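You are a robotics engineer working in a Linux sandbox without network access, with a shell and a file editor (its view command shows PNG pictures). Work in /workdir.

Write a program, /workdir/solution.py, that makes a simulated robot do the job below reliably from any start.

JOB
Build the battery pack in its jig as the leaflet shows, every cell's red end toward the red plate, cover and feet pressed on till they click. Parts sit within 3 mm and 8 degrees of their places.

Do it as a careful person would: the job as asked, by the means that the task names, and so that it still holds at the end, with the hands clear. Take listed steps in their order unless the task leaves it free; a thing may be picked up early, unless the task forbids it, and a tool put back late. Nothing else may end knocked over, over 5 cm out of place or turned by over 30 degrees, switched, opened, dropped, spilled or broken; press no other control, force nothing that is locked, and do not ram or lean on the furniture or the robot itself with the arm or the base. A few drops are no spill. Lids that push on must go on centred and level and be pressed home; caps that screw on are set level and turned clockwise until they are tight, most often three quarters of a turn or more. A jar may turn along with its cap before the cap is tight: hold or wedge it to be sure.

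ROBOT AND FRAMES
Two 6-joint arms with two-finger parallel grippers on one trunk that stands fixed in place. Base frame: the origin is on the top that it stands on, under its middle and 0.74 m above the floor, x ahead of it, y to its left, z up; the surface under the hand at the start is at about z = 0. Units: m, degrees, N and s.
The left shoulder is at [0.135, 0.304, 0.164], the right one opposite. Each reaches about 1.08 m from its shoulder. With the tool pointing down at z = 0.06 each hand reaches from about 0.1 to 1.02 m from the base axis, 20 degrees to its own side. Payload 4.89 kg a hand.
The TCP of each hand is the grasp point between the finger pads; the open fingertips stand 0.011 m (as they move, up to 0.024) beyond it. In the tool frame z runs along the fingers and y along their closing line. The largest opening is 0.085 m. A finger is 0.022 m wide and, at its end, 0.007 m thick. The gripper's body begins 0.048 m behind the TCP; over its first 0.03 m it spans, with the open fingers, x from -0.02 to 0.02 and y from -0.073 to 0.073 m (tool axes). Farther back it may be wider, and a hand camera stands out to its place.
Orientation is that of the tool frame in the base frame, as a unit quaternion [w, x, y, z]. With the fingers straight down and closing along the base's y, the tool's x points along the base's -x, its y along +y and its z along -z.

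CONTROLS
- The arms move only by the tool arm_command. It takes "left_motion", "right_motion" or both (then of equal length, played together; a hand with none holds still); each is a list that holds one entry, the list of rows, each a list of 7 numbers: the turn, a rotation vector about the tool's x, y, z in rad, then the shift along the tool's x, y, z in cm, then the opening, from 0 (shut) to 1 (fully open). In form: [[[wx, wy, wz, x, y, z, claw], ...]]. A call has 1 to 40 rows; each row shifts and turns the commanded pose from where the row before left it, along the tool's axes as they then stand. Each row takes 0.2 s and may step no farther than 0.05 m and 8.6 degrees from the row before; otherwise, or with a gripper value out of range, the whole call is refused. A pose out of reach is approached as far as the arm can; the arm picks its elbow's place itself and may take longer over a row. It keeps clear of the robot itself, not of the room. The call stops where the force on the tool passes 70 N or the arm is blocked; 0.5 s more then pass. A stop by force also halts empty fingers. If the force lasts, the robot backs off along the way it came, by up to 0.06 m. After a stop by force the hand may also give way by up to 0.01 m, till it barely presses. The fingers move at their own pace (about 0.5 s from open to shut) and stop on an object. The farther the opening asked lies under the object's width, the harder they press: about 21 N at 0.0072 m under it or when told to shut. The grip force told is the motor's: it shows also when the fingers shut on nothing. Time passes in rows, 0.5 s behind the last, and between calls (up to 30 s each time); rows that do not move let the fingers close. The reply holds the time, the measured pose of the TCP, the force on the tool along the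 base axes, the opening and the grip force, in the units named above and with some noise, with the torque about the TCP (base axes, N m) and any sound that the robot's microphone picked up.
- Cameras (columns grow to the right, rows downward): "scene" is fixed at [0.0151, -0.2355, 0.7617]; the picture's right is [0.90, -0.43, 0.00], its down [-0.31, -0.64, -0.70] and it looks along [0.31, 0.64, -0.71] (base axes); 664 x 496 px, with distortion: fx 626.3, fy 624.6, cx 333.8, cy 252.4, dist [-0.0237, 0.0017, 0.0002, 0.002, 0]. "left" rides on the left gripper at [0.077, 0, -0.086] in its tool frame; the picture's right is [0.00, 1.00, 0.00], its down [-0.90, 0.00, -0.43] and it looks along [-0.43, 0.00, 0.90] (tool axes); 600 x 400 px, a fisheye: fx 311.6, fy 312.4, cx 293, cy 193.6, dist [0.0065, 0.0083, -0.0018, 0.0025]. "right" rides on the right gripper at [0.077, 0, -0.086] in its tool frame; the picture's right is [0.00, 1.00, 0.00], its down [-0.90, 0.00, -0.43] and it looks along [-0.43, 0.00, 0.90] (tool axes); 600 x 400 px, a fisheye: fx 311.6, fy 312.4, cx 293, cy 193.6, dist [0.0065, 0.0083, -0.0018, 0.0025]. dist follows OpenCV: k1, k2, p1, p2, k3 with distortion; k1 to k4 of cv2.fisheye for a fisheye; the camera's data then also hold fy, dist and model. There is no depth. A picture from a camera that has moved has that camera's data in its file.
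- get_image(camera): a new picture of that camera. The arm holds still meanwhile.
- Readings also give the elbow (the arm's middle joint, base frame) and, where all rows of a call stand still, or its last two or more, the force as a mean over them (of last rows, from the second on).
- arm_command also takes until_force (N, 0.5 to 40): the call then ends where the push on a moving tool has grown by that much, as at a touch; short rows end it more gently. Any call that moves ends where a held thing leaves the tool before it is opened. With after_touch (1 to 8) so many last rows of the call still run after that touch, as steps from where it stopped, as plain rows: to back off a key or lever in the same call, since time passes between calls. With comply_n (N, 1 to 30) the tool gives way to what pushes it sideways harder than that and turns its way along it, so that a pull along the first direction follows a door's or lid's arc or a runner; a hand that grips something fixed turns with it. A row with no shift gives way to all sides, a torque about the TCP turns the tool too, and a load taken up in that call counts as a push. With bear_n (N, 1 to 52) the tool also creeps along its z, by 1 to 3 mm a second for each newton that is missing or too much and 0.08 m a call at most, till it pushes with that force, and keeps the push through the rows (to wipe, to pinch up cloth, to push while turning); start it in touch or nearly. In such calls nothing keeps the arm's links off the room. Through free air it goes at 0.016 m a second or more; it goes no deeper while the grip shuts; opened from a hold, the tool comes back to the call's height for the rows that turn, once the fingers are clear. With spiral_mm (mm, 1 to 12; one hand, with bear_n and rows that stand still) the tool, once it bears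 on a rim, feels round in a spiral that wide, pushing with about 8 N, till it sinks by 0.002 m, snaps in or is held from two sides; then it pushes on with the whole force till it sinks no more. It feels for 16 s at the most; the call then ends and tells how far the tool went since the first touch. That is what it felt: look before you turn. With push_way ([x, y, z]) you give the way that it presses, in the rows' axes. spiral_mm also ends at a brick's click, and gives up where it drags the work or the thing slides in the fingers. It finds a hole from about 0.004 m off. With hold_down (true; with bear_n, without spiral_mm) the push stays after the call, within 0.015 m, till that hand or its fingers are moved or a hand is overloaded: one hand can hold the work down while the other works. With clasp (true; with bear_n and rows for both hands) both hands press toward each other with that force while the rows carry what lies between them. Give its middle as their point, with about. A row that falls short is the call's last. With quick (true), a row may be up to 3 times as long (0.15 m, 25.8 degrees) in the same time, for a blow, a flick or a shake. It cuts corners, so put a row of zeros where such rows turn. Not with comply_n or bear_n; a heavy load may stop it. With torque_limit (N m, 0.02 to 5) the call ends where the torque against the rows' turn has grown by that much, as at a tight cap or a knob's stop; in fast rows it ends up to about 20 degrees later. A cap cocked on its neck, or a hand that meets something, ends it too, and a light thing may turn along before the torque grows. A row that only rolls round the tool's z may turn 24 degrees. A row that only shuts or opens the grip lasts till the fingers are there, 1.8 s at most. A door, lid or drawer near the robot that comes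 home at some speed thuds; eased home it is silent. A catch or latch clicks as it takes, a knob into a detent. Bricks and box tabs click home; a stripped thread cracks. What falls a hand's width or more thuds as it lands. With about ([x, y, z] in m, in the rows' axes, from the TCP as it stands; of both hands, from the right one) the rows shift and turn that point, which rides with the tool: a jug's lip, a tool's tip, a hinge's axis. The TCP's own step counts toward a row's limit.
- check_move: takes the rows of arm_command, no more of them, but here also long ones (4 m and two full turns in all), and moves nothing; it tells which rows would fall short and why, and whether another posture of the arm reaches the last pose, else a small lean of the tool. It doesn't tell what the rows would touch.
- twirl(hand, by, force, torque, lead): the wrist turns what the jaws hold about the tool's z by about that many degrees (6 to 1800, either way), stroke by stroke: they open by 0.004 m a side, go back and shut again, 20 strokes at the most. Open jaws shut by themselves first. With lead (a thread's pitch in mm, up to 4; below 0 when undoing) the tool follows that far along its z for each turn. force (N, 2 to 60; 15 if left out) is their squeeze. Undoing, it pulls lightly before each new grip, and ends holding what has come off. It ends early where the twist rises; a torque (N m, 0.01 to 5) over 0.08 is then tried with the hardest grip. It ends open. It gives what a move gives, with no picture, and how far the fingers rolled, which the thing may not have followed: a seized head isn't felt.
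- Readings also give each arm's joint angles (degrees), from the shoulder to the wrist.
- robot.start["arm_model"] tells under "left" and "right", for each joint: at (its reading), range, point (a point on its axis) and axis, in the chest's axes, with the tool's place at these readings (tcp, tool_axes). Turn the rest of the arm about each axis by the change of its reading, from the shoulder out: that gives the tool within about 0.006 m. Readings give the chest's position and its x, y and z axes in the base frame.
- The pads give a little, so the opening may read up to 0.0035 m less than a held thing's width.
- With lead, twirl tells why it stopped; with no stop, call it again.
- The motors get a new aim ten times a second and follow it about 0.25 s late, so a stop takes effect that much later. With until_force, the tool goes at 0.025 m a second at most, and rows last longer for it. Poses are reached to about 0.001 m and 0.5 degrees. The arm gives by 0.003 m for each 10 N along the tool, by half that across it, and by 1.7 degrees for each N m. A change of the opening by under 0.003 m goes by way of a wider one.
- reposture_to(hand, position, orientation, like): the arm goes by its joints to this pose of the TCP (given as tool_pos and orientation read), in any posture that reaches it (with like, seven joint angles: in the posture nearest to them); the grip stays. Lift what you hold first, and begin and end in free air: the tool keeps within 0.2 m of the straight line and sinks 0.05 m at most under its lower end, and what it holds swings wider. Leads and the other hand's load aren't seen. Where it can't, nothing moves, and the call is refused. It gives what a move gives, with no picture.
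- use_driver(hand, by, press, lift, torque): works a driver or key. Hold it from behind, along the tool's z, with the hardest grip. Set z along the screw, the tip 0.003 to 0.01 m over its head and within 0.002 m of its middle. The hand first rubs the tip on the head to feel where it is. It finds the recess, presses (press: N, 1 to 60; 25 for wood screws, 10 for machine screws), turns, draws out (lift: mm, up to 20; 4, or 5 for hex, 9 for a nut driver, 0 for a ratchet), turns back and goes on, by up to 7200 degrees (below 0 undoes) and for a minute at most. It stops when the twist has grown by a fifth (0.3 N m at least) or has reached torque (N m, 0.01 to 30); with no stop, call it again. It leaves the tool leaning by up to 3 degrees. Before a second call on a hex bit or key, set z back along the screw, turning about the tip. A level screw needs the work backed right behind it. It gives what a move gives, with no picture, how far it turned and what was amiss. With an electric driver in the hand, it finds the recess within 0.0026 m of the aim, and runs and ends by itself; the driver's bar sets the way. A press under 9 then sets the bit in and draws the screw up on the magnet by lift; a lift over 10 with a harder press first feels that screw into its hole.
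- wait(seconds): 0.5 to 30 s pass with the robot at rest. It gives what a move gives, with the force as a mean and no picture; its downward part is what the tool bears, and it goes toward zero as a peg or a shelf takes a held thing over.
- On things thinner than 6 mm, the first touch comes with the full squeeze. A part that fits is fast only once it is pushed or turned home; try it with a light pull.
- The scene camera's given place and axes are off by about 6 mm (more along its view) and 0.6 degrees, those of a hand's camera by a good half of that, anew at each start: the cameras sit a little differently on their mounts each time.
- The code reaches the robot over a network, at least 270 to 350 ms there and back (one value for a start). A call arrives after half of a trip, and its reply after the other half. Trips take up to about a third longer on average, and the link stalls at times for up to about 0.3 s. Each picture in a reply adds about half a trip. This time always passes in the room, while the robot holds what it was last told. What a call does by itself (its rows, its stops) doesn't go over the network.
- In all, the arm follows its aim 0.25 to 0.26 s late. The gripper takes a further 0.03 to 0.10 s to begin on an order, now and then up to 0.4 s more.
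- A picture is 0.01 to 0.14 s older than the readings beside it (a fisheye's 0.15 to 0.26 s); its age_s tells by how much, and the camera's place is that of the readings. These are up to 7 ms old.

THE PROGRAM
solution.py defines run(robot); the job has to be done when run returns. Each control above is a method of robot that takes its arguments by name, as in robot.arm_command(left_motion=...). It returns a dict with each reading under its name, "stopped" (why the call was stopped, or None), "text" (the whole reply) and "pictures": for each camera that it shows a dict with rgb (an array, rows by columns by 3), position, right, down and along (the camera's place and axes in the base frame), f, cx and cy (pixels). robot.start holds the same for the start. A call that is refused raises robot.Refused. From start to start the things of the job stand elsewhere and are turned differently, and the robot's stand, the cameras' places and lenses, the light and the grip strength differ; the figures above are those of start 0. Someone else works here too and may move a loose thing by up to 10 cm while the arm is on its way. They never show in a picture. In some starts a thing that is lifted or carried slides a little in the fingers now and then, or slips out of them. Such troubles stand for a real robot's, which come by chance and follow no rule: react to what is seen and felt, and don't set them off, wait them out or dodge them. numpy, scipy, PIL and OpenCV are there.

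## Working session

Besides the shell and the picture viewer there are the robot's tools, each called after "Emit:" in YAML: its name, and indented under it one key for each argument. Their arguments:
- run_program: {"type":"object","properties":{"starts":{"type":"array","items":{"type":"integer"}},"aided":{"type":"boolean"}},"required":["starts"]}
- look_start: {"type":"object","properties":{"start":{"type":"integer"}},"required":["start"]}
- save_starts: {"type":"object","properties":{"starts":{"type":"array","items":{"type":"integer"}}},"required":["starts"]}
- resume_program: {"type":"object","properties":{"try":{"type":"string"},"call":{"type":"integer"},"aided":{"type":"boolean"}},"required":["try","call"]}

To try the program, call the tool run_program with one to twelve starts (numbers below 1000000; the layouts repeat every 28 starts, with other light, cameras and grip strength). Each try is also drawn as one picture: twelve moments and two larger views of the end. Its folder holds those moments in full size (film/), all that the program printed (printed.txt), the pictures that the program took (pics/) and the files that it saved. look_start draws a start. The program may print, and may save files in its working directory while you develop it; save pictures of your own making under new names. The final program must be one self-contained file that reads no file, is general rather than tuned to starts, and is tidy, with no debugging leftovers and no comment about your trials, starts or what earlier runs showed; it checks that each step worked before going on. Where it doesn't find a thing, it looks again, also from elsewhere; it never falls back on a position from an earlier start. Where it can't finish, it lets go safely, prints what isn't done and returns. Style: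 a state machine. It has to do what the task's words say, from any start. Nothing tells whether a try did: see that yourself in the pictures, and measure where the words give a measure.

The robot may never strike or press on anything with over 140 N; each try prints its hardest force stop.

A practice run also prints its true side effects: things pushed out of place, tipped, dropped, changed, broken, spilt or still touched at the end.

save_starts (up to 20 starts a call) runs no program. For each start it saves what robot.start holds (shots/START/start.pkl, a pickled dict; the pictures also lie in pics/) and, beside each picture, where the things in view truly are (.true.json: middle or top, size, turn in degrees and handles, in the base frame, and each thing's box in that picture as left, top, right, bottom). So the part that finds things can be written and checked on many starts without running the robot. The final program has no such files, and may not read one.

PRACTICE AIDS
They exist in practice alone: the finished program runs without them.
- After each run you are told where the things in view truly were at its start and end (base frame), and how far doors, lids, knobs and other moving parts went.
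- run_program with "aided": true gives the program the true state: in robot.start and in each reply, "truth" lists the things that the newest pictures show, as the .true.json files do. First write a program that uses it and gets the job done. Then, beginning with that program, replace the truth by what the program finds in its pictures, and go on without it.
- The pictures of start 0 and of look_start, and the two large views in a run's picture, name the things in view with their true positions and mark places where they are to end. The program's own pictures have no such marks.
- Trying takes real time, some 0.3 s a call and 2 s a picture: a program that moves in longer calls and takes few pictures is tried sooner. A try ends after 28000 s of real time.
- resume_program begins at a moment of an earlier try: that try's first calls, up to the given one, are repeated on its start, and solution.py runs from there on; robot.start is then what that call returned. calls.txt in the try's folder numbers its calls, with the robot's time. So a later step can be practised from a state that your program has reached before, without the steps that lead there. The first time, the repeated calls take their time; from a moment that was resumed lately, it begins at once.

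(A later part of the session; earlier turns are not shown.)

Emit:
look_start:
  start: 2

```text
time: 0.0
left_tool_pos: [0.3018, 0.3666, 0.3075]
left_orientation: [0.0, 0.0, 1.0, 0.0]
left_contact_force: [-0.5, 0.8, 0.4]
left_torque: [0.01, 0.01, -0.02]
left_gripper_width: 0.0852
left_gripper_force: 0.1
left_joint angles: [-20.3, -40.9, 0.0, 121.5, 80.5, 90.0, -20.3]
left_elbow: [-0.2028, 0.3168, 0.4856]
right_tool_pos: [0.4727, 0.0421, 0.2867]
right_orientation: [0.0, 0.0, 1.0, 0.0]
right_contact_force: [-0.1, -0.3, -0.1]
right_torque: [0.02, 0.02, 0.01]
right_gripper_width: 0.0856
right_gripper_force: 0.0
right_joint angles: [35.7, 15.7, 0.0, 80.8, 96.5, 90.0, 35.7]
right_elbow: [0.1496, -0.3446, 0.5712]
chest position: [0.0, 0.0, 0.1639]
chest axes: [[1.0, 0.0, 0.0], [0.0, 1.0, 0.0], [0.0, 0.0, 1.0]]
pictures: runs/002_start2/pics/000_scene.png, runs/002_start2/pics/000_right.png, runs/002_start2/pics/000_left.png
```

Emit:
save_starts:
  starts: [14,15,16,17,18,19,20,21,22,23,24,25,26,27]

```text
shots/14: start.pkl, pics/000_scene.true.json, pics/000_right.true.json, pics/000_left.true.json
shots/15: start.pkl, pics/000_scene.true.json, pics/000_right.true.json, pics/000_left.true.json
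shots/16: start.pkl, pics/000_scene.true.json, pics/000_right.true.json, pics/000_left.true.json
shots/17: start.pkl, pics/000_scene.true.json, pics/000_right.true.json, pics/000_left.true.json
shots/18: start.pkl, pics/000_scene.true.json, pics/000_right.true.json, pics/000_left.true.json
shots/19: start.pkl, pics/000_scene.true.json, pics/000_right.true.json, pics/000_left.true.json
shots/20: start.pkl, pics/000_scene.true.json, pics/000_right.true.json, pics/000_left.true.json
shots/21: start.pkl, pics/000_scene.true.json, pics/000_right.true.json, pics/000_left.true.json
shots/22: start.pkl, pics/000_scene.true.json, pics/000_right.true.json, pics/000_left.true.json
shots/23: start.pkl, pics/000_scene.true.json, pics/000_right.true.json, pics/000_left.true.json
shots/24: start.pkl, pics/000_scene.true.json, pics/000_right.true.json, pics/000_left.true.json
shots/25: start.pkl, pics/000_scene.true.json, pics/000_right.true.json, pics/000_left.true.json
shots/26: start.pkl, pics/000_scene.true.json, pics/000_right.true.json, pics/000_left.true.json
shots/27: start.pkl, pics/000_scene.true.json, pics/000_right.true.json, pics/000_left.true.json
```

View /workdir/runs/002_start2/pics/000_scene.png

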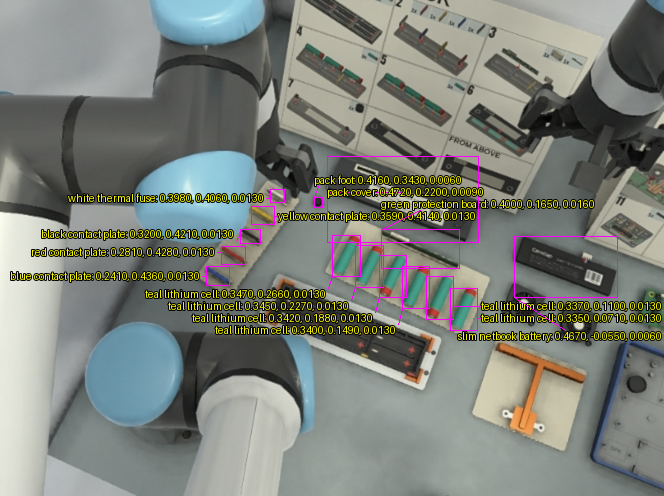

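```bash
cd /workdir; python3 -c "
import json,pickle,glob,cv2
import numpy as np
for s in range(14,28):
    th={}
    for c in ['scene','left','right']:
        for t in json.load(open(f'shots/{s}/pics/000_{c}.true.json'))['things']:
            th[(t['name'],tuple(t['centre']))]=t
    d=pickle.load(open(f'shots/{s}/start.pkl','rb'))
    print('---',s,d['left_tool_pos'],d['right_tool_pos'],d['left_joint angles'][:2],d['arm_model']['left']['point'][0])
    cells=np.array([t['centre'] for k,t in th.items() if 'cell' in k[0]])
    print('   '+'; '.join(f\"{k[0].split()[0][:5]}{k[0].split()[-1][:3]} {t['centre'][0]:.3f} {t['centre'][1]:.3f} {t['yaw']:.0f}\" for k,t in sorted(th.items()) if 'cell' not in k[0] and 'red' not in k[0] and 'yell' not in k[0]), len(cells),cells.mean(0).round(3))
ims=[]
for s in range(12,28):
    im=cv2.imread(f'shots/{s}/pics/000_left.png')
    im=cv2.resize(im,(450,300),interpolation=cv2.INTER_AREA)
    cv2.putText(im,str(s),(5,30),0,1,(0,0,255),2)
    ims.append(im)
cv2.imwrite(f'view/m_left.png',np.vstack([np.hstack(ims[i:i+4]) for i in range(0,16,4)]))
"
```

```text
--- 14 [0.3008, 0.3674, 0.3089] [0.4736, 0.0303, 0.2964] [-20.6, -41.1] [0.06, 0.42, 0.0]
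   blackpla 0.235 0.448 -23; bluepla 0.161 0.479 -23; greenboa 0.394 0.172 -88; packcov 0.466 0.208 -87; packfoo 0.341 0.320 -123; packfoo 0.363 0.525 -58; slimbat 0.467 -0.055 -90; whitefus 0.309 0.417 -113 6 [0.335 0.169 0.013]
--- 15 [0.1483, 0.6642, 0.2438] [0.4746, 0.0143, 0.2906] [-101.2, -39.4] [0.06, 0.42, 0.0]
   blackpla 0.242 0.684 7; bluepla 0.162 0.674 7; contarac 0.242 0.684 -83; greenboa 0.394 0.443 -96; packcov 0.465 0.405 -92; packfoo 0.409 0.701 -111; packfoo 0.465 0.695 -122; whitefus 0.321 0.695 -83 6 [0.335 0.449 0.013]
--- 16 [0.1414, 0.6592, 0.3096] [0.4746, 0.0189, 0.2771] [-103.3, -39.9] [0.06, 0.42, 0.0]
   blackpla 0.280 0.640 -30; bluepla 0.211 0.680 -30; greenboa 0.406 0.372 -86; netbolea 0.614 -0.080 -90; packcov 0.480 0.414 -89; packfoo 0.412 0.661 -72; packfoo 0.426 0.715 -64; whitefus 0.350 0.600 -120 6 [0.348 0.368 0.013]
--- 17 [0.2922, 0.3742, 0.3451] [0.3878, 0.023, 0.3271] [-23.3, -41.6] [0.06, 0.42, 0.0]
   blackpla 0.329 0.456 30; blowefan 0.378 -0.012 -94; bluepla 0.260 0.416 30; greenboa 0.417 0.190 -90; packcov 0.472 0.220 -90; packfoo 0.462 0.376 -113; packfoo 0.495 0.412 -78; whitefus 0.399 0.496 -60 6 [0.358 0.19  0.013]
--- 18 [0.385, 0.4082, 0.3318] [0.4745, 0.0208, 0.2654] [-22.3, -27.2] [0.06, 0.42, 0.0]
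   blackpla 0.310 0.453 -15; bluepla 0.232 0.473 -15; greenboa 0.400 0.182 -88; packcov 0.471 0.206 -88; packfoo 0.379 0.326 -95; packfoo 0.497 0.354 -94; slimbat 0.467 -0.055 -90; whitefus 0.387 0.432 -105 6 [0.342 0.18  0.013]
--- 19 [0.2675, 0.3925, 0.2568] [0.5611, 0.0015, 0.2454] [-32.1, -50.1] [0.06, 0.42, 0.0]
   blackpla 0.244 0.434 -2; bluepla 0.164 0.437 -2; contarac 0.244 0.434 -92; greenboa 0.396 0.242 -96; packcov 0.472 0.220 -90; packfoo 0.371 0.524 -54; packfoo 0.444 0.502 -122; whitefus 0.324 0.431 -92 6 [0.337 0.248 0.013]
--- 20 [0.1653, 0.6785, 0.2999] [0.3843, 0.0577, 0.3285] [-96.5, -35.3] [0.06, 0.42, 0.0]
   blackpla 0.273 0.657 -14; bluepla 0.196 0.677 -14; contarac 0.273 0.657 -104; greenboa 0.405 0.432 -96; packcov 0.472 0.420 -90; packfoo 0.430 0.699 -64; packfoo 0.478 0.654 -55; whitefus 0.351 0.637 -104 6 [0.346 0.438 0.013]
--- 21 [0.3032, 0.3655, 0.2511] [0.3865, 0.0404, 0.339] [-19.8, -41.5] [0.06, 0.42, 0.0]
   blackpla 0.302 0.445 25; bluepla 0.229 0.412 25; contarac 0.302 0.445 -65; greenboa 0.396 0.212 -83; packcov 0.472 0.220 -90; packfoo 0.450 0.476 -85; packfoo 0.469 0.400 -107; whitefus 0.375 0.479 -65 6 [0.337 0.205 0.013]
--- 22 [0.3689, 0.4871, 0.2861] [0.4745, 0.0162, 0.2737] [-37.3, -28.9] [0.06, 0.42, 0.0]
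   blackpla 0.263 0.678 5; bluepla 0.184 0.671 5; greenboa 0.403 0.385 -97; netbolea 0.614 -0.080 -90; packcov 0.472 0.420 -90; packfoo 0.401 0.721 -67; packfoo 0.414 0.673 -64; whitefus 0.343 0.685 -85 6 [0.345 0.392 0.013]
--- 23 [0.2743, 0.3876, 0.2657] [0.4733, 0.0335, 0.2833] [-29.5, -48.2] [0.06, 0.42, 0.0]
   blackpla 0.344 0.432 9; bluepla 0.265 0.419 9; contarac 0.344 0.432 -81; greenboa 0.392 0.220 -86; packcov 0.474 0.239 -93; packfoo 0.353 0.525 -102; packfoo 0.474 0.488 -111; whitefus 0.423 0.444 -81 6 [0.333 0.216 0.013]
--- 24 [0.3807, 0.4121, 0.3464] [0.561, 0.0078, 0.3057] [-23.3, -27.7] [0.06, 0.42, 0.0]
   blackpla 0.259 0.455 20; bluepla 0.184 0.427 20; greenboa 0.386 0.173 -89; packcov 0.459 0.173 -89; packfoo 0.388 0.382 -100; packfoo 0.398 0.446 -105; slimbat 0.467 -0.055 -90; whitefus 0.334 0.483 -70 6 [0.328 0.172 0.013]
--- 25 [0.2786, 0.3842, 0.284] [0.4663, 0.0874, 0.3132] [-27.9, -46.6] [0.06, 0.42, 0.0]
   blackpla 0.333 0.464 -11; bluepla 0.255 0.479 -11; contarac 0.333 0.464 -101; greenboa 0.411 0.184 -88; packcov 0.469 0.225 -90; packfoo 0.372 0.335 -127; packfoo 0.499 0.493 -97; whitefus 0.411 0.448 -101 6 [0.352 0.183 0.013]
--- 26 [0.3681, 0.4237, 0.2665] [0.3874, 0.0272, 0.3444] [-26.5, -30.2] [0.06, 0.42, 0.0]
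   blackpla 0.342 0.449 -22; bluepla 0.268 0.480 -22; contarac 0.342 0.449 -112; greenboa 0.402 0.195 -89; packcov 0.465 0.244 -91; packfoo 0.361 0.344 -102; packfoo 0.500 0.397 -79; whitefus 0.416 0.418 -112 6 [0.343 0.194 0.013]
--- 27 [0.2674, 0.3922, 0.3181] [0.3874, 0.0291, 0.324] [-32.2, -47.9] [0.06, 0.42, 0.0]
   blackpla 0.308 0.433 6; bluepla 0.229 0.425 6; contarac 0.308 0.433 -84; greenboa 0.401 0.253 -86; packcov 0.464 0.228 -90; packfoo 0.444 0.447 -77; packfoo 0.454 0.492 -110; whitefus 0.388 0.441 -84 6 [0.342 0.25  0.013]
```

View /workdir/view/m_left.png

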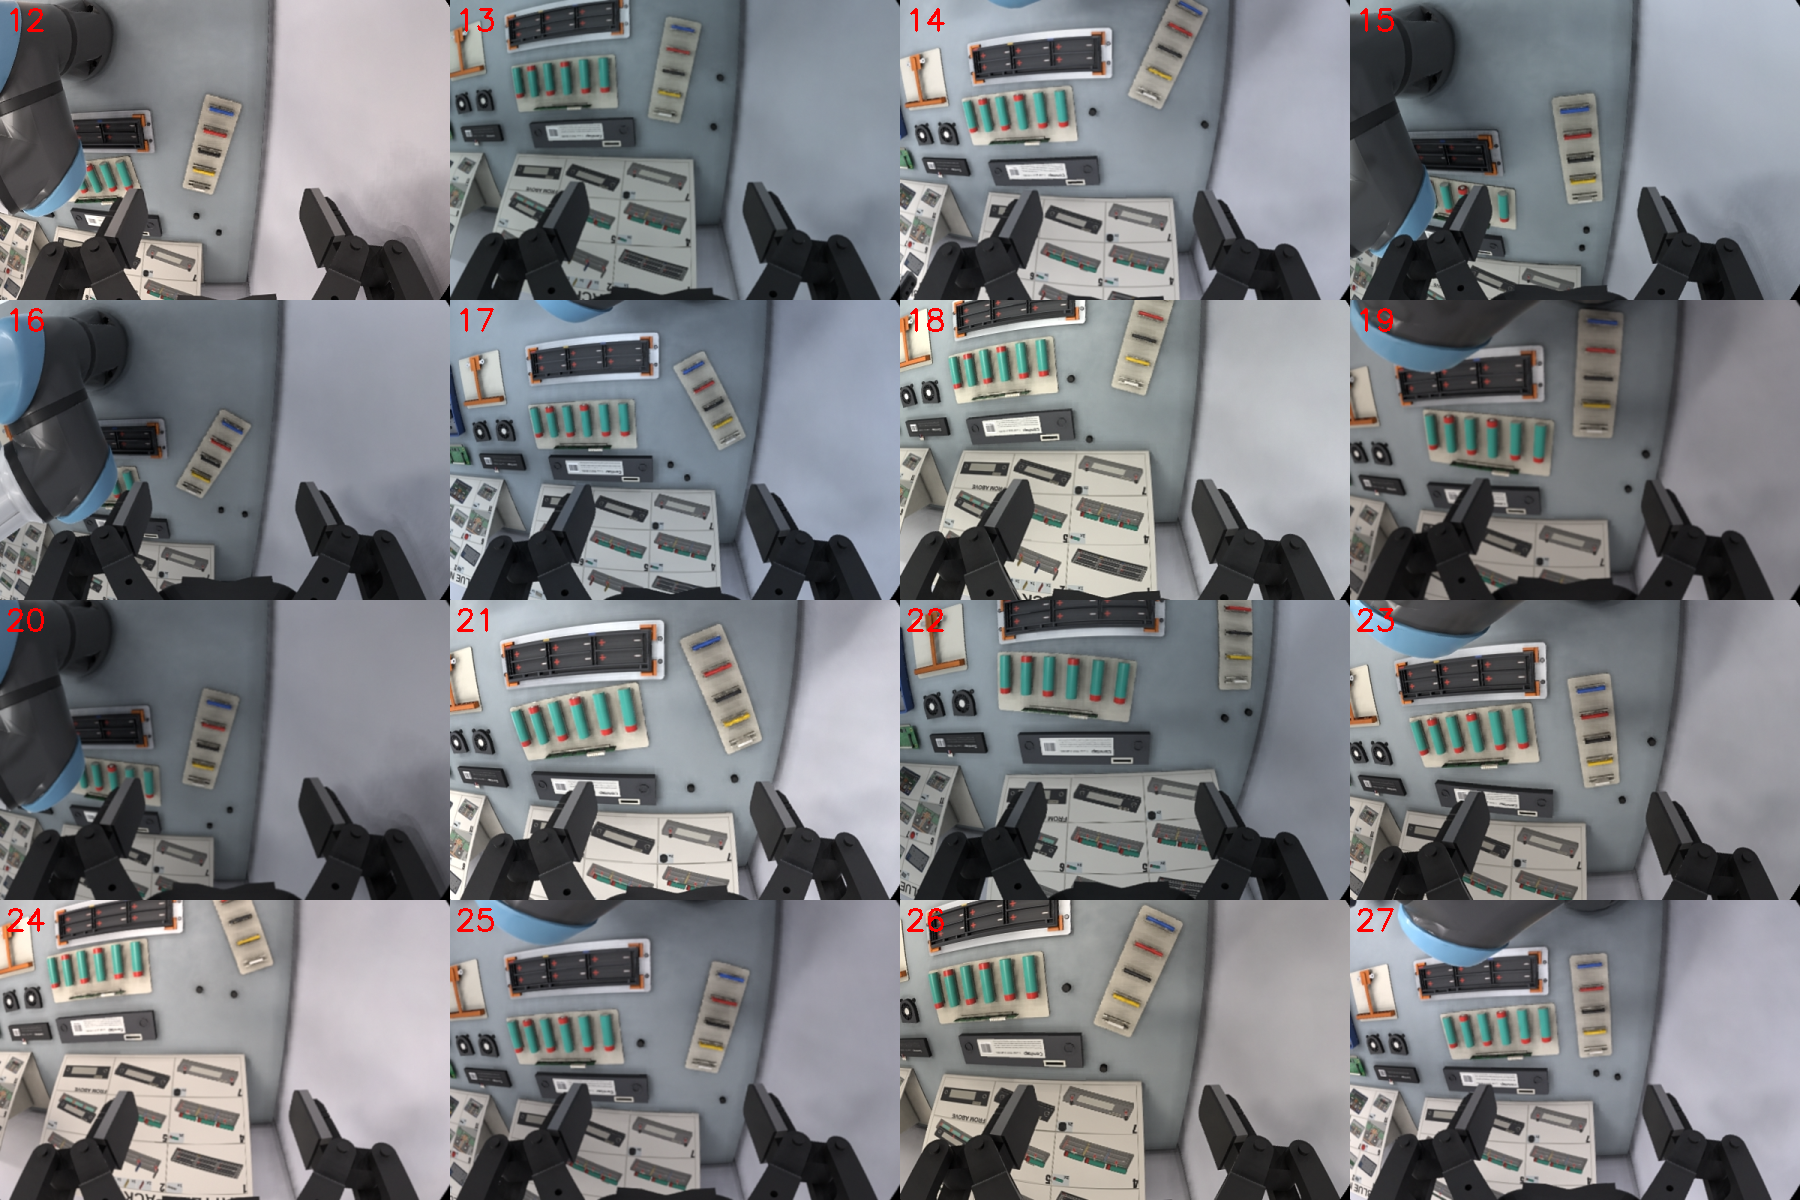

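```bash
mkdir -p /workdir/dev; cd /workdir; cat > dev/base0.py <<'EOF'
import numpy as np, cv2, pickle, os, time
from scipy.spatial.transform import Rotation as Rot

def quat_R(q): return Rot.from_quat([q[1], q[2], q[3], q[0]]).as_matrix()
def R_quat(R):
    q = Rot.from_matrix(R).as_quat(); return [float(q[3]), float(q[0]), float(q[1]), float(q[2])]
DOWN = np.diag([-1., 1., -1.])
def down(yaw=0., pitch=0., roll=0.):
    """yaw about base z; pitch>0 swings the fingers toward the yawed +x"""
    return Rot.from_euler('z', yaw, degrees=True).as_matrix() @ Rot.from_euler('y', -pitch, degrees=True).as_matrix() @ Rot.from_euler('x', roll, degrees=True).as_matrix() @ DOWN

class Dev:
    def __init__(s, robot):
        s.r = robot; s.last = robot.start; s.claw = {'left': 1., 'right': 1.}; s.n = 0
        for h in s.claw: s.claw[h] = min(1., robot.start[h + '_gripper_width'] / 0.085)
    def pose(s, h): return np.array(s.last[h + '_tool_pos'], float), quat_R(s.last[h + '_orientation'])
    def rows(s, p0, R0, p1, R1, claw, step=0.04, turn=8., n=None):
        rv = Rot.from_matrix(R0.T @ R1).as_rotvec()
        if n is None: n = int(max(1, np.ceil(np.linalg.norm(p1 - p0) / step), np.ceil(np.degrees(np.linalg.norm(rv)) / turn)))
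        out = []; R = R0
        for i in range(n):
            d = R.T @ (p1 - p0) / n * 100
            out.append([*map(float, rv / n), *map(float, d), float(claw)])
            R = R @ Rot.from_rotvec(rv / n).as_matrix()
        return out
    def cmd(s, h, rows, **kw):
        r = s.r.arm_command(**{h + '_motion': [rows]}, **kw); s.last = r; s.claw[h] = rows[-1][6]
        return r
    def go(s, h, p, R=None, claw=None, step=0.04, fix=True, **kw):
        p = np.array(p, float); p0, R0 = s.pose(h)
        if R is None: R = R0
        if claw is None: claw = s.claw[h]
        rows = s.rows(p0, R0, p, R, claw, step)
        for i in range(0, len(rows), 40): r = s.cmd(h, rows[i:i + 40], **kw)
        p1, R1 = s.pose(h)
        print('go', h, p.round(4), 'err mm', ((p1 - p) * 1000).round(1), 'deg', np.degrees(Rot.from_matrix(R1 @ R.T).as_rotvec()).round(2), r['stopped'], r[h + '_contact_force'], r[h + '_gripper_width'], r[h + '_joint angles'], 't', r['time'])
        return r
    def pic(s, cam, name=None):
        r = s.r.get_image(camera=cam)
        p = r['pictures'][cam]
        pickle.dump({k: v for k, v in r.items()}, open(f'p{s.n:03d}_{name or cam}.pkl', 'wb')); s.n += 1
        return p
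EOF
cat dev/base0.py > solution.py; cat >> solution.py <<'EOF'

def run(robot):
    d = Dev(robot)
    print(os.getcwd(), [m for m in dir(robot) if not m.startswith('__')])
    p0, R0 = d.pose('left')
    r = robot.check_move(left_motion=[d.rows(p0, R0, np.array([0.24, 0.42, 0.03]), R0, 1, n=4)])
    print({k: v for k, v in r.items() if k != 'pictures'})
    r = d.go('right', [0.40, -0.2, 0.35])
    print(r['text'], r.keys(), r['pictures'].keys())
    # leaflet
    d.go('left', [0.36, 0.255, 0.30], down(0, 30))
    d.pic('left')
    r = robot.get_image(camera='scene'); print(r['text'], r.keys())
    for z, x in ((0.20, 0.55), (0.13, 0.52), (0.075, 0.495)):
        for y in (0.39, 0.255, 0.12):
            d.go('left', [x - 0.02, y, z], down(0, 25))
            d.pic('left')
    d.go('left', [0.40, 0.22, 0.15], down(0))
    d.pic('left')
    for y in (0.14, 0.22, 0.29):
        d.go('left', [0.29, y, 0.06], down(0))
        d.pic('left')
EOF
```

```text
(no output)
```

Emit:
run_program:
  starts: [0]
  aided: true

```text
start 0: the program ran to its end; ended at 35 s after 31 calls; force stops 0; side effects: none; picture: runs/004_start0/film.png
truly, at the start (base frame, m): black contact plate middle [0.273, 0.422, 0.013], turned -6.0 degrees; blue contact plate middle [0.194, 0.43, 0.013], turned -6.0 degrees; yellow contact plate middle [0.313, 0.418, 0.013], turned -6.0 degrees; red contact plate middle [0.233, 0.426, 0.013], turned -6.0 degrees; green protection board middle [0.391, 0.225, 0.016], turned -85.0 degrees; white thermal fuse middle [0.353, 0.414, 0.013], turned -96.0 degrees; teal lithium cell middle [0.324, 0.317, 0.013], turned 5.0 degrees; teal lithium cell middle [0.327, 0.278, 0.013], turned 5.0 degrees; teal lithium cell middle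 [0.331, 0.239, 0.013], turned -175.0 degrees; teal lithium cell middle [0.334, 0.2, 0.013], turned 5.0 degrees; teal lithium cell middle [0.338, 0.161, 0.013], turned -175.0 degrees; teal lithium cell middle [0.341, 0.123, 0.013], turned 5.0 degrees; pack cover middle [0.472, 0.194, 0.009], turned -86.0 degrees; pack foot middle [0.497, 0.338, 0.006], turned -93.0 degrees; pack foot middle [0.395, 0.528, 0.006], turned -101.0 degrees; battery leaflet middle [0.622, 0.255, 0.133], turned -90.0 degrees
truly, at the end (base frame, m): black contact plate middle [0.273, 0.422, 0.013], turned -6.0 degrees; blue contact plate middle [0.194, 0.43, 0.013], turned -6.0 degrees; yellow contact plate middle [0.313, 0.418, 0.013], turned -6.0 degrees; red contact plate middle [0.233, 0.426, 0.013], turned -6.0 degrees; green protection board middle [0.391, 0.225, 0.016], turned -85.0 degrees; white thermal fuse middle [0.353, 0.414, 0.013], turned -96.0 degrees; teal lithium cell middle [0.324, 0.317, 0.013], turned 5.0 degrees; teal lithium cell middle [0.327, 0.278, 0.013], turned 5.0 degrees; teal lithium cell middle [0.331, 0.239, 0.013], turned -175.0 degrees; teal lithium cell middle [0.334, 0.2, 0.013], turned 5.0 degrees; teal lithium cell middle [0.338, 0.161, 0.013], turned -175.0 degrees; teal lithium cell middle [0.341, 0.123, 0.013], turned 5.0 degrees; pack cover middle [0.472, 0.194, 0.009], turned -86.0 degrees; pack foot middle [0.497, 0.338, 0.006], turned -93.0 degrees; pack foot middle [0.395, 0.528, 0.006], turned -101.0 degrees; lower pack shell middle [0.24, 0.22, 0.014], turned -90.0 degrees
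elbow', 'right_tool_pos', 'right_orientation', 'right_contact_force', 'right_torque', 'right_gripper_width', 'right_gripper_force', 'right_joint angles', 'right_elbow', "right joints allow a turn about the tool's z of", 'chest position', 'chest axes', 'truth', 'pictures']) dict_keys([])
go left [0.36  0.255 0.3  ] err mm [ 0.7 -3.4 -0.7] deg [0.3  0.45 0.2 ] None [-1.1, -0.2, 0.4] 0.0853 [10.5, -39.2, 0.0, 133.9, 123.8, 95.6, 9.2] t 4.4
taken dict_keys(['stopped', 'text', 'taken', 'truth', 'pictures'])
go left [0.53 0.39 0.2 ] err mm [-1.1  1.4  0.8] deg [-0.29 -0.41 -0.3 ] None [0.7, -0.1, -0.1] 0.0853 [-17.3, -11.8, 0.0, 132.8, 145.3, 82.3, -15.8] t 7.7
go left [0.53  0.255 0.2  ] err mm [ 0.9 -0.2  2.3] deg [-0.05 -0.07  0.22] None [0.6, -0.2, 0.0] 0.0853 [4.8, -5.7, 0.0, 127.7, 147.0, 92.1, 4.5] t 10.0
go left [0.53 0.12 0.2 ] err mm [0.5 1.7 0.1] deg [ 0.36  0.04 -0.04] None [0.7, 0.5, 0.0] 0.0853 [22.7, 4.2, 0.0, 117.8, 145.1, 99.6, 20.6] t 12.1
go left [0.5  0.39 0.13] err mm [-0.4 -2.4 -1.2] deg [-0.45 -0.07 -0.1 ] None [0.1, 0.0, 0.4] 0.0853 [-18.1, -7.8, 0.0, 142.9, 159.0, 82.0, -16.4] t 14.7
go left [0.5   0.255 0.13 ] err mm [ 2.9  2.9 -4.5] deg [0.29 0.04 0.3 ] None [0.4, 0.1, -0.8] 0.0853 [4.9, -0.7, 0.0, 137.6, 161.7, 92.5, 4.7] t 16.8
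go left [0.5  0.12 0.13] err mm [-2.3 -4.1  1.2] deg [ 0.27  0.04 -0.17] None [0.4, 0.5, 0.4] 0.0853 [25.0, 8.0, 0.0, 126.1, 156.9, 100.4, 22.7] t 18.9
go left [0.475 0.39  0.075] err mm [-2.   3.7  0.6] deg [-0.56 -0.07 -0.12] None [-0.2, 0.2, 0.2] 0.0853 [-21.1, -2.2, 0.0, 150.6, 171.8, 80.7, -19.1] t 21.8
go left [0.475 0.255 0.075] err mm [ 1.4 -1.5 -0.6] deg [-0.05  0.04  0.22] None [0.2, 0.0, 0.0] 0.0853 [5.9, 4.9, 0.0, 144.0, 173.8, 92.6, 5.5] t 24.6
go left [0.475 0.12  0.075] err mm [ 1.3 -0.8 -2.1] deg [ 0.25  0.04 -0.06] None [0.0, -0.7, 0.8] 0.0853 [25.9, 13.7, 0.0, 131.9, 168.1, 100.9, 23.6] t 26.6
go left [0.4  0.22 0.15] err mm [ 1.4 -1.5  1.2] deg [-0.34 -0.46  0.11] None [0.4, -0.8, 0.5] 0.0853 [10.7, -9.7, 0.0, 128.8, 119.5, 89.8, 10.8] t 28.7
go left [0.29 0.14 0.06] err mm [-2.3  2.1  1.3] deg [ 0.46  0.34 -0.34] None [0.3, -0.3, 0.8] 0.0853 [29.0, -4.7, 0.0, 141.0, 135.8, 90.3, 28.6] t 31.0
go left [0.29 0.22 0.06] err mm [1.  1.2 0.1] deg [-0.23  0.    0.23] None [0.0, -0.6, 0.2] 0.0853 [14.4, -14.8, 0.0, 148.9, 134.2, 89.8, 14.6] t 32.7
go left [0.29 0.29 0.06] err mm [-1.  -0.6  0.4] deg [0.   0.23 0.11] None [-0.5, -0.4, -0.5] 0.0853 [-0.8, -24.4, 0.0, 153.7, 129.2, 90.0, -0.8] t 34.5
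```

```bash
cd /workdir; ls runs/004_start0 runs/004_start0/*/ | head -80; head -c 3500 runs/004_start0/printed.txt; echo; head -20 runs/004_start0/calls.txt
```

```text
runs/004_start0:
calls.txt
film
film.png
p000_left.pkl
p001_left.pkl
p002_left.pkl
p003_left.pkl
p004_left.pkl
p005_left.pkl
p006_left.pkl
p007_left.pkl
p008_left.pkl
p009_left.pkl
p010_left.pkl
p011_left.pkl
p012_left.pkl
p013_left.pkl
pics
printed.txt
solution.py

runs/004_start0/film/:
00_0s.png
01_5s.png
02_5s.png
03_10s.png
04_17s.png
05_17s.png
06_22s.png
07_22s.png
08_29s.png
09_34s.png
10_34s.png
11_35s.png

runs/004_start0/pics/:
000_left.json
000_left.png
000_right.json
000_right.png
000_scene.json
000_scene.png
004_left.json
004_left.png
005_scene.json
005_scene.png
007_left.json
007_left.png
009_left.json
009_left.png
012_left.json
012_left.png
014_left.json
014_left.png
017_left.json
017_left.png
019_left.json
019_left.png
021_left.json
021_left.png
024_left.json
024_left.png
026_left.json
026_left.png
029_left.json
029_left.png
031_left.json
031_left.png
033_left.json
033_left.png
036_left.json
036_left.png
/workdir/runs/004_start0 ['Refused', '_answer', '_n', 'start']
{'stopped': None, 'text': "left hand would fall short: row 3, 4 (row 3: the arm would meet the robot's body; short by 0.03 m and 0.0 degrees; no clear posture reaches the last pose from here; it does with the tool turned by [-11.0, 11.0, 0.0] degrees about the base axes)", 'left hand would fall short': "row 3, 4 (row 3: the arm would meet the robot's body; short by 0.03 m and 0.0 degrees; no clear posture reaches the last pose from here; it does with the tool turned by [-11.0, 11.0, 0.0] degrees about the base axes)", 'truth': [{'name': 'black contact plate', 'centre': [0.273, 0.422, 0.013], 'size': [0.005, 0.04, 0.018], 'yaw':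 -6.0, 'tilt': 0, 'foot_top_z': [0.004, 0.023]}, {'name': 'blue contact plate', 'centre': [0.194, 0.43, 0.013], 'size': [0.005, 0.04, 0.018], 'yaw': -6.0, 'tilt': 0, 'foot_top_z': [0.004, 0.023]}, {'name': 'yellow contact plate', 'centre': [0.313, 0.418, 0.013], 'size': [0.005, 0.04, 0.018], 'yaw': -6.0, 'tilt': 0, 'foot_top_z': [0.004, 0.023]}, {'name': 'red contact plate', 'centre': [0.233, 0.426, 0.013], 'size': [0.005, 0.04, 0.018], 'yaw': -6.0, 'tilt': 0, 'foot_top_z': [0.004, 0.023]}, {'name': 'green protection board', 'centre': [0.391, 0.225, 0.016], 'size': [0.13, 0.004, 0.023], 'yaw': -85.0, 'tilt': 0, 'foot_top_z': [0.004, 0.027]}, {'name': 'white thermal fuse', 'centre': [0.353, 0.414, 0.013], 'size': [0.024, 0.004, 0.018], 'yaw': -96.0, 'tilt': 0, 'foot_top_z': [0.004, 0.022]}, {'name': 'teal lithium cell', 'centre': [0.324, 0.317, 0.013], 'size': [0.065, 0.018, 0.018], 'yaw': 5.0, 'tilt': 0, 'foot_top_z': [0.004, 0.023]}, {'name': 'teal lithium cell', 'centre': [0.327, 0.278, 0.013], 'size': [0.065, 0.018, 0.018], 'yaw': 5.0, 'tilt': 0, 'foot_top_z': [0.004, 0.023]}, {'name': 'teal lithium cell', 'centre': [0.331, 0.239, 0.013], 'size': [0.065, 0.018, 0.018], 'yaw': -175.0, 'tilt': 0, 'foot_top_z': [0.004, 0.023]}, {'name': 'teal lithium cell', 'centre': [0.334, 0.2, 0.013], 'size': [0.065, 0.018, 0.018], 'yaw': 5.0, 'tilt': 0, 'foot_top_z': [0.004, 0.023]}, {'name': 'teal lithium cell', 'centre': [0.338, 0.161, 0.013], 'size': [0.065, 0.018, 0.018], 'yaw': -175.0, 'tilt': 0, 'foot_top_z': [0.004, 0.023]}, {'name': 'teal lithium cell', 'centre': [0.341, 0.123, 0.013], 'size': [0.065, 0.018, 0.018], 'yaw': 5.0, 'tilt': 0, 'foot_top_z': [0.004, 0.023]}, {'name': 'pack cover', 'centre': [0.472, 0.194, 0.009], 'size': [0.236, 0.059, 0.017], 'yaw': -86.0, 'tilt':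 0, 'foot_top_z': [0.0, 0.017]}, {'name': 'pack foot', 'centre': [0.497, 0.338, 0.006], 'size': [0.013, 0.013, 0.011], 'yaw': -93.0, 'tilt': 0, 'foot_top_z': [0.0, 0.011]}, {'name': 'pack foot', 'centre': [0.395, 0.528, 0.006], 'size': [0.013, 0.013, 0.011], 'yaw': -101.0, 'tilt': 0, 'foot_top_z': [0.0, 0.011]}, {'name': 'battery leaflet', 'centre': [0.622, 0.255, 0.133], 'size': [0.42, 0.193, 0.265], 'yaw': -90.0, 'tilt': 0, 'foot_top_z': [0.0, 0.265]}]}
go right [ 0.4  -0.2   0.35] err mm [-0.6  0.  -0.3] deg [ 0.34 -0.11  0.  ] None [-0.1, 0.4, 0.1] 0.0854 [13.4, -15.1, 0.0, 102.6, 87.6, 89.7, 13.4] t 2.6
time: 2.6
left_tool_pos: [0.2658, 0.3931, 0.3357]
left_orientation: [0.0, 0.0, 1.0, 0.0]
left_contact_force: [0.1, -0.3, 0.9]
left_torque: [0.02, -0.03, 0.0]
left_gripper_width: 0.0853
left_gripper_force: 0.1
left_joint angles: [-32.8, -47.4, 0.0, 118.6, 71.2, 90.0, -32.8]
left_elbow: [-0.1969, 0.244, 0.4511]
right_tool_pos: [0.3994, -0.2, 0.3497]
right_orientation: [0.001, 0.0, 1.0
1 0.2 s check_move
2 2.6 s arm_command
3 4.4 s arm_command
4 4.7 s get_image
5 5.2 s get_image
6 7.7 s arm_command
7 8.1 s get_image
8 10.0 s arm_command
9 10.3 s get_image
10 12.1 s arm_command
11 12.3 s get_image
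12 14.7 s arm_command
13 15.0 s get_image
14 16.8 s arm_command
15 17.1 s get_image
16 18.9 s arm_command
17 19.2 s get_image
18 21.8 s arm_command
19 22.1 s get_image
20 24.6 s arm_command
```

```bash
cd /workdir; sed -n 12,30p runs/004_start0/printed.txt | cut -c1-600; python3 -c "
import cv2,numpy as np,glob
f=sorted(glob.glob('runs/004_start0/pics/0*_left.png'))[1:]
ims=[cv2.rotate(cv2.imread(x),cv2.ROTATE_180) for x in f]
cv2.imwrite('view/a.png',np.vstack([np.hstack(ims[i:i+3]) for i in (1,4,7)]))
cv2.imwrite('view/b.png',np.vstack([np.hstack([ims[0],ims[10],ims[10]*0]),np.hstack(ims[11:14][::-1])]))
"
```

```text
left_elbow: [-0.1969, 0.244, 0.4511]
right_tool_pos: [0.3994, -0.2, 0.3497]
right_orientation: [0.001, 0.0, 1.0, 0.003]
right_contact_force: [-0.1, 0.4, 0.1]
right_torque: [0.02, -0.01, 0.02]
right_gripper_width: 0.0854
right_gripper_force: 0.0
right_joint angles: [13.4, -15.1, 0.0, 102.6, 87.6, 89.7, 13.4]
right_elbow: [-0.0521, -0.4395, 0.5758]
right joints allow a turn about the tool's z of: [160.0, -180.0]
chest position: [-0.0001, 0.0001, 0.1641]
chest axes: [[1.0, -0.0001, 0.0], [0.0001, 1.0, 0.0], [0.0, 0.0, 1.0]] dict_keys(['stopped', 'text', 'time', 'left_tool_pos', 'left_orientation', 'left_contact_force', 'left_torque', 'left_gripper_width', 'left_gripper_force', 'left_joint angles', 'left_elbow', 'right_tool_pos', 'right_orientation', 'right_contact_force', 'right_torque', 'right_gripper_width', 'right_gripper_force', 'right_joint angles', 'right_elbow', "right joints allow a turn about the tool's z of", 'chest position', 'chest axes', 'truth', 'pictures']) dict_keys([])
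go left [0.36  0.255 0.3  ] err mm [ 0.7 -3.4 -0.7] deg [0.3  0.45 0.2 ] None [-1.1, -0.2, 0.4] 0.0853 [10.5, -39.2, 0.0, 133.9, 123.8, 95.6, 9.2] t 4.4
taken dict_keys(['stopped', 'text', 'taken', 'truth', 'pictures'])
go left [0.53 0.39 0.2 ] err mm [-1.1  1.4  0.8] deg [-0.29 -0.41 -0.3 ] None [0.7, -0.1, -0.1] 0.0853 [-17.3, -11.8, 0.0, 132.8, 145.3, 82.3, -15.8] t 7.7
go left [0.53  0.255 0.2  ] err mm [ 0.9 -0.2  2.3] deg [-0.05 -0.07  0.22] None [0.6, -0.2, 0.0] 0.0853 [4.8, -5.7, 0.0, 127.7, 147.0, 92.1, 4.5] t 10.0
go left [0.53 0.12 0.2 ] err mm [0.5 1.7 0.1] deg [ 0.36  0.04 -0.04] None [0.7, 0.5, 0.0] 0.0853 [22.7, 4.2, 0.0, 117.8, 145.1, 99.6, 20.6] t 12.1
go left [0.5  0.39 0.13] err mm [-0.4 -2.4 -1.2] deg [-0.45 -0.07 -0.1 ] None [0.1, 0.0, 0.4] 0.0853 [-18.1, -7.8, 0.0, 142.9, 159.0, 82.0, -16.4] t 14.7
go left [0.5   0.255 0.13 ] err mm [ 2.9  2.9 -4.5] deg [0.29 0.04 0.3 ] None [0.4, 0.1, -0.8] 0.0853 [4.9, -0.7, 0.0, 137.6, 161.7, 92.5, 4.7] t 16.8
```

View /workdir/view/a.png

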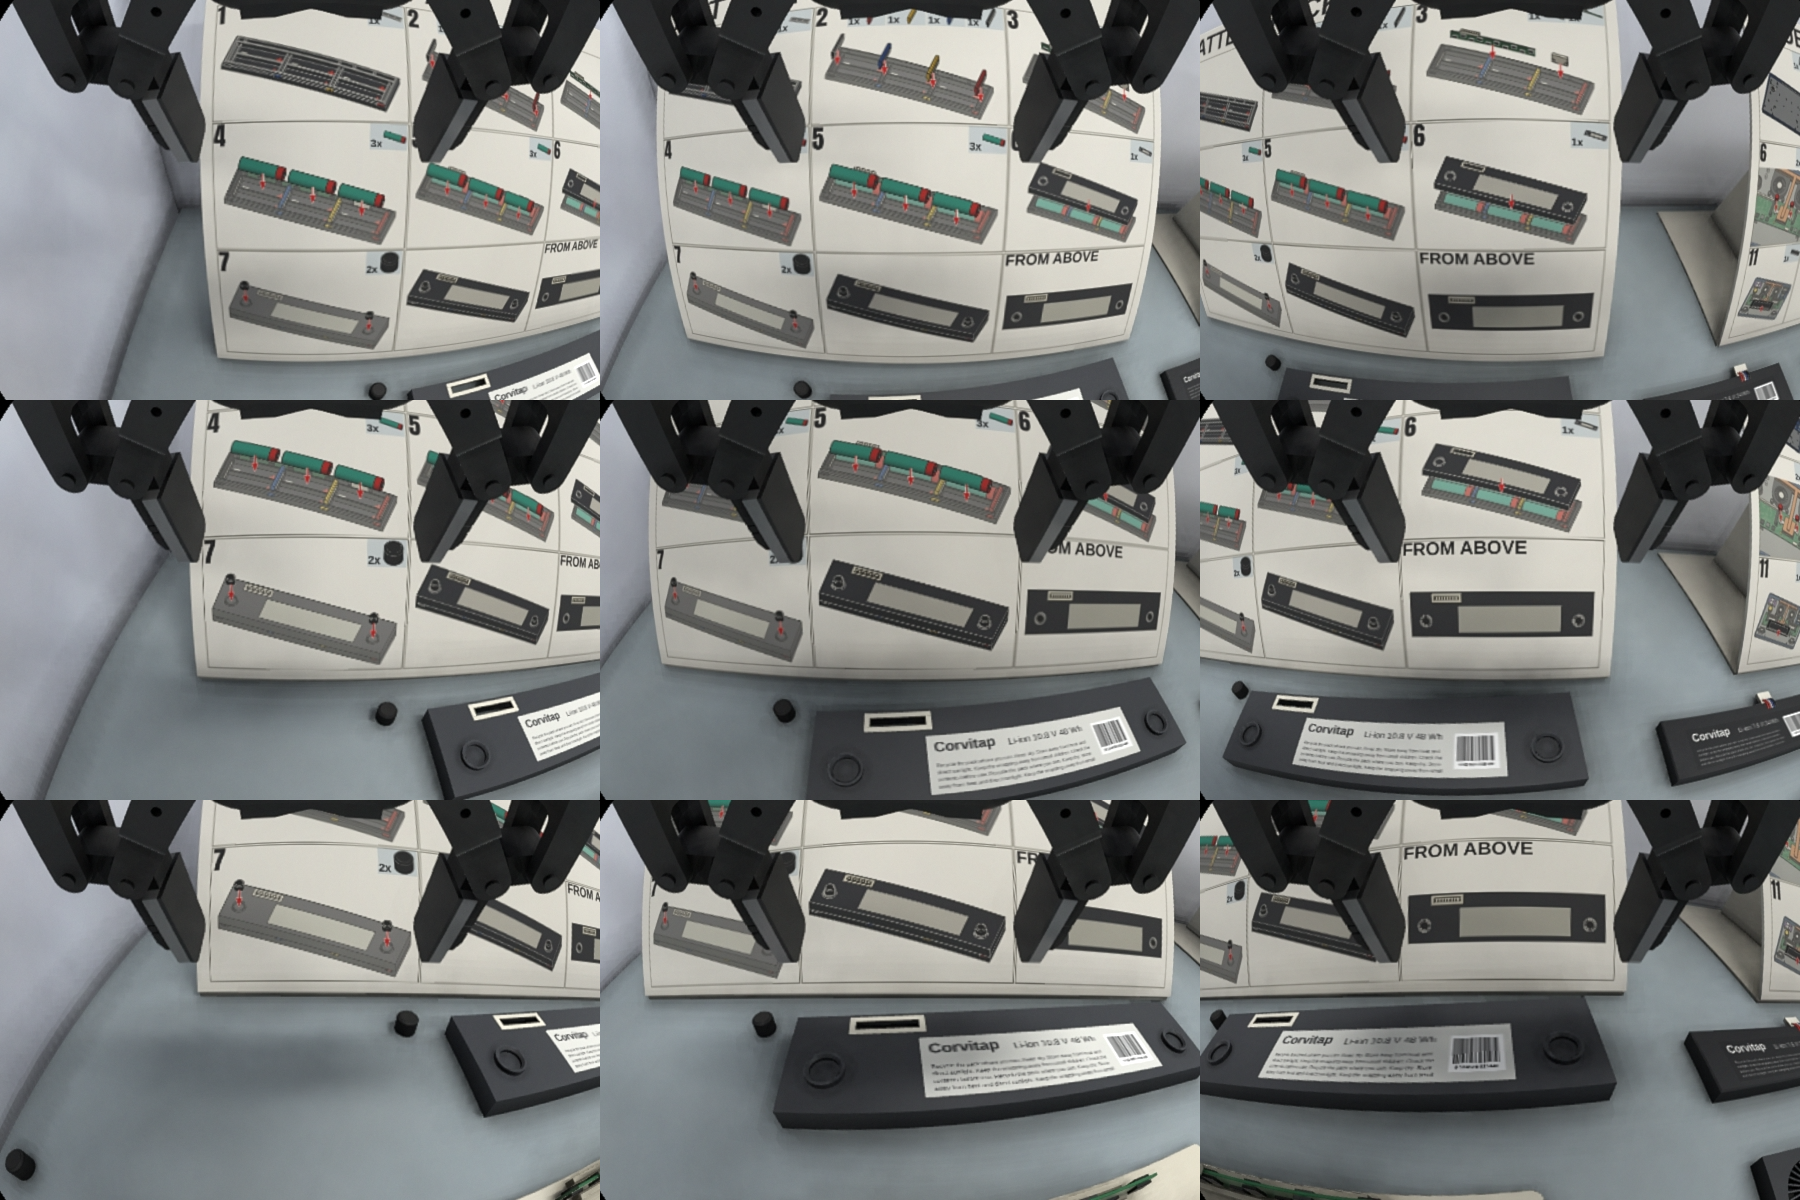

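View /workdir/view/b.png

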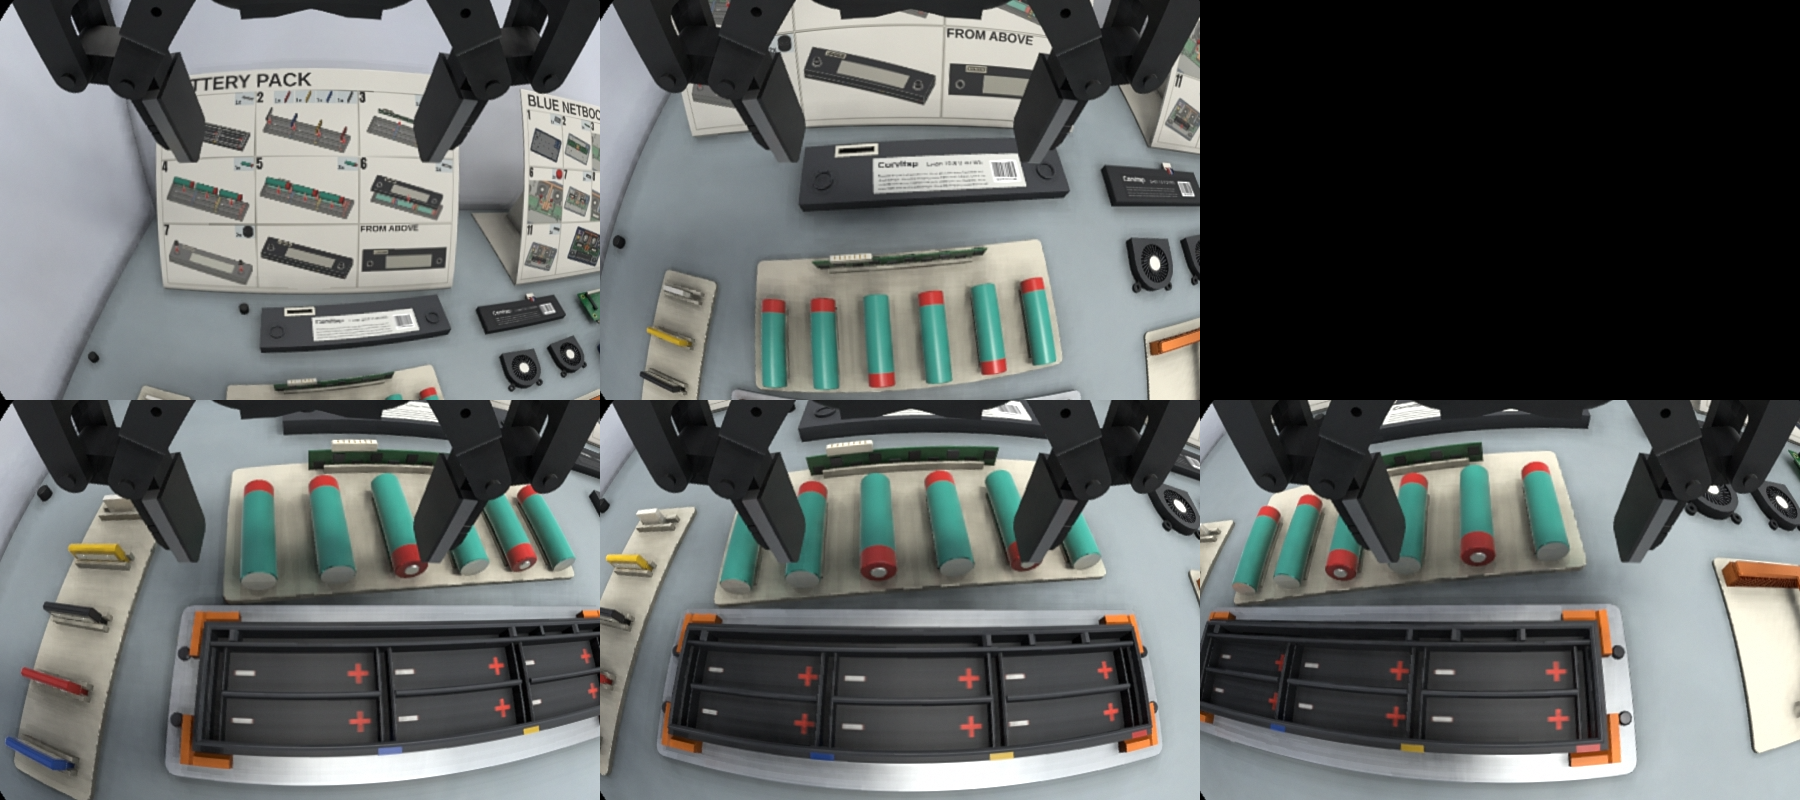

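```bash
cd /workdir; python3 - <<'EOF'
import re
s=open('dev/base0.py').read()
s=s.replace("        for h in s.claw: s.claw[h]","        s.aim = {h: s.pose(h) for h in s.claw}\n        for h in s.claw: s.claw[h]")
s=s.replace("p = np.array(p, float); p0, R0 = s.pose(h)","p = np.array(p, float); p0, R0 = s.aim[h]")
s=s.replace("        p1, R1 = s.pose(h)\n","        s.aim[h] = (p, R)\n        s.show(h, r)\n        return r\n    def wait(s, h, t=0.5):\n        s.last = r = s.r.wait(seconds=t); s.show(h, r, 'wait'); return r\n    def show(s, h, r, tag='go'):\n        p, R = s.aim[h]; p1, R1 = s.pose(h)\n")
s=s.replace("print('go', h,","print(tag, h,")
s=s.replace("pickle.dump({k: v for k, v in r.items()}","pickle.dump(dict(pic=p, state={k: v for k, v in s.last.items() if k != 'pictures'}, truth=r.get('truth'))")
open('dev/base0.py','w').write(s)
EOF
cat dev/base0.py > solution.py; cat >> solution.py <<'EOF'

def run(robot):
    d = Dev(robot)
    d.go('right', [0.40, -0.2, 0.35]); d.wait('right'); d.wait('right')
    d.go('left', [0.40, 0.33, 0.33], down(0, 25)); d.wait('left'); d.wait('left')
    for y in (0.39, 0.255, 0.12):
        d.go('left', [0.585, y, 0.265], down(0, 25)); d.wait('left')
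        d.pic('left')
    d.go('left', [0.35, 0.42, 0.35], down(0)); d.wait('left')
    h = 'right'
    def look(tx, ty, tz, yaw, dist, pitch=0, name=None):
        R = down(yaw, pitch)
        cam = np.array([0.077, 0, -0.086]); al = np.array([-0.43, 0, 0.903])
        p = np.array([tx, ty, tz]) - R @ (cam + al * dist)
        d.go(h, p, R); d.wait(h); d.pic(h, name)
    d.go(h, [0.33, 0.1, 0.15], down(0))
    for y in (0.14, 0.22, 0.30):
        look(0.24, y, 0.01, 0, 0.15, -20)
    look(0.24, 0.22, 0.01, 0, 0.2, -20)
    look(0.24, 0.22, 0.01, 45, 0.2, -10)
    for y in (0.30, 0.26, 0.19, 0.13):
        look(0.24, y, 0.01, 90, 0.145, -20)
    look(0.24, 0.2, 0.01, 135, 0.2, -10)
    for y in (0.14, 0.22, 0.28):
        look(0.24, y, 0.01, 180, 0.15, 0)
    look(0.24, 0.2, 0.01, 90, 0.2, 0)
    look(0.24, 0.2, 0.01, 0, 0.2, 0)
    look(0.24, 0.14, 0.01, -60, 0.16, 0)
    look(0.24, 0.14, 0.01, 0, 0.16, 10)
    look(0.24, 0.22, 0.01, 0, 0.16, 10)
    look(0.39, 0.225, 0.015, 0, 0.16, 10)
    look(0.39, 0.225, 0.015, 0, 0.15, -20)
    look(0.39, 0.225, 0.015, 90, 0.17, 0)
    look(0.39, 0.225, 0.015, 170, 0.16, 0)
    d.go(h, [0.33, 0.1, 0.15], down(90))
    d.go(h, [0.33, -0.1, 0.25], down(0))
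    # reach of the left arm near its base
    p0, R0 = d.aim['left']
    for (x, y) in ((0.24, 0.12), (0.24, 0.2), (0.24, 0.26), (0.24, 0.3), (0.24, 0.33), (0.24, 0.38), (0.24, 0.42), (0.24, 0.46), (0.24, 0.5), (0.24, 0.53), (0.27, 0.42), (0.3, 0.42)):
        for yaw in (0, 90, -90):
            r = robot.check_move(left_motion=[d.rows(p0, R0, np.array([x, y, 0.025]), down(yaw), 0.3, n=4)])
            print('check', x, y, yaw, r['text'])
EOF
```

```text
(no output)
```

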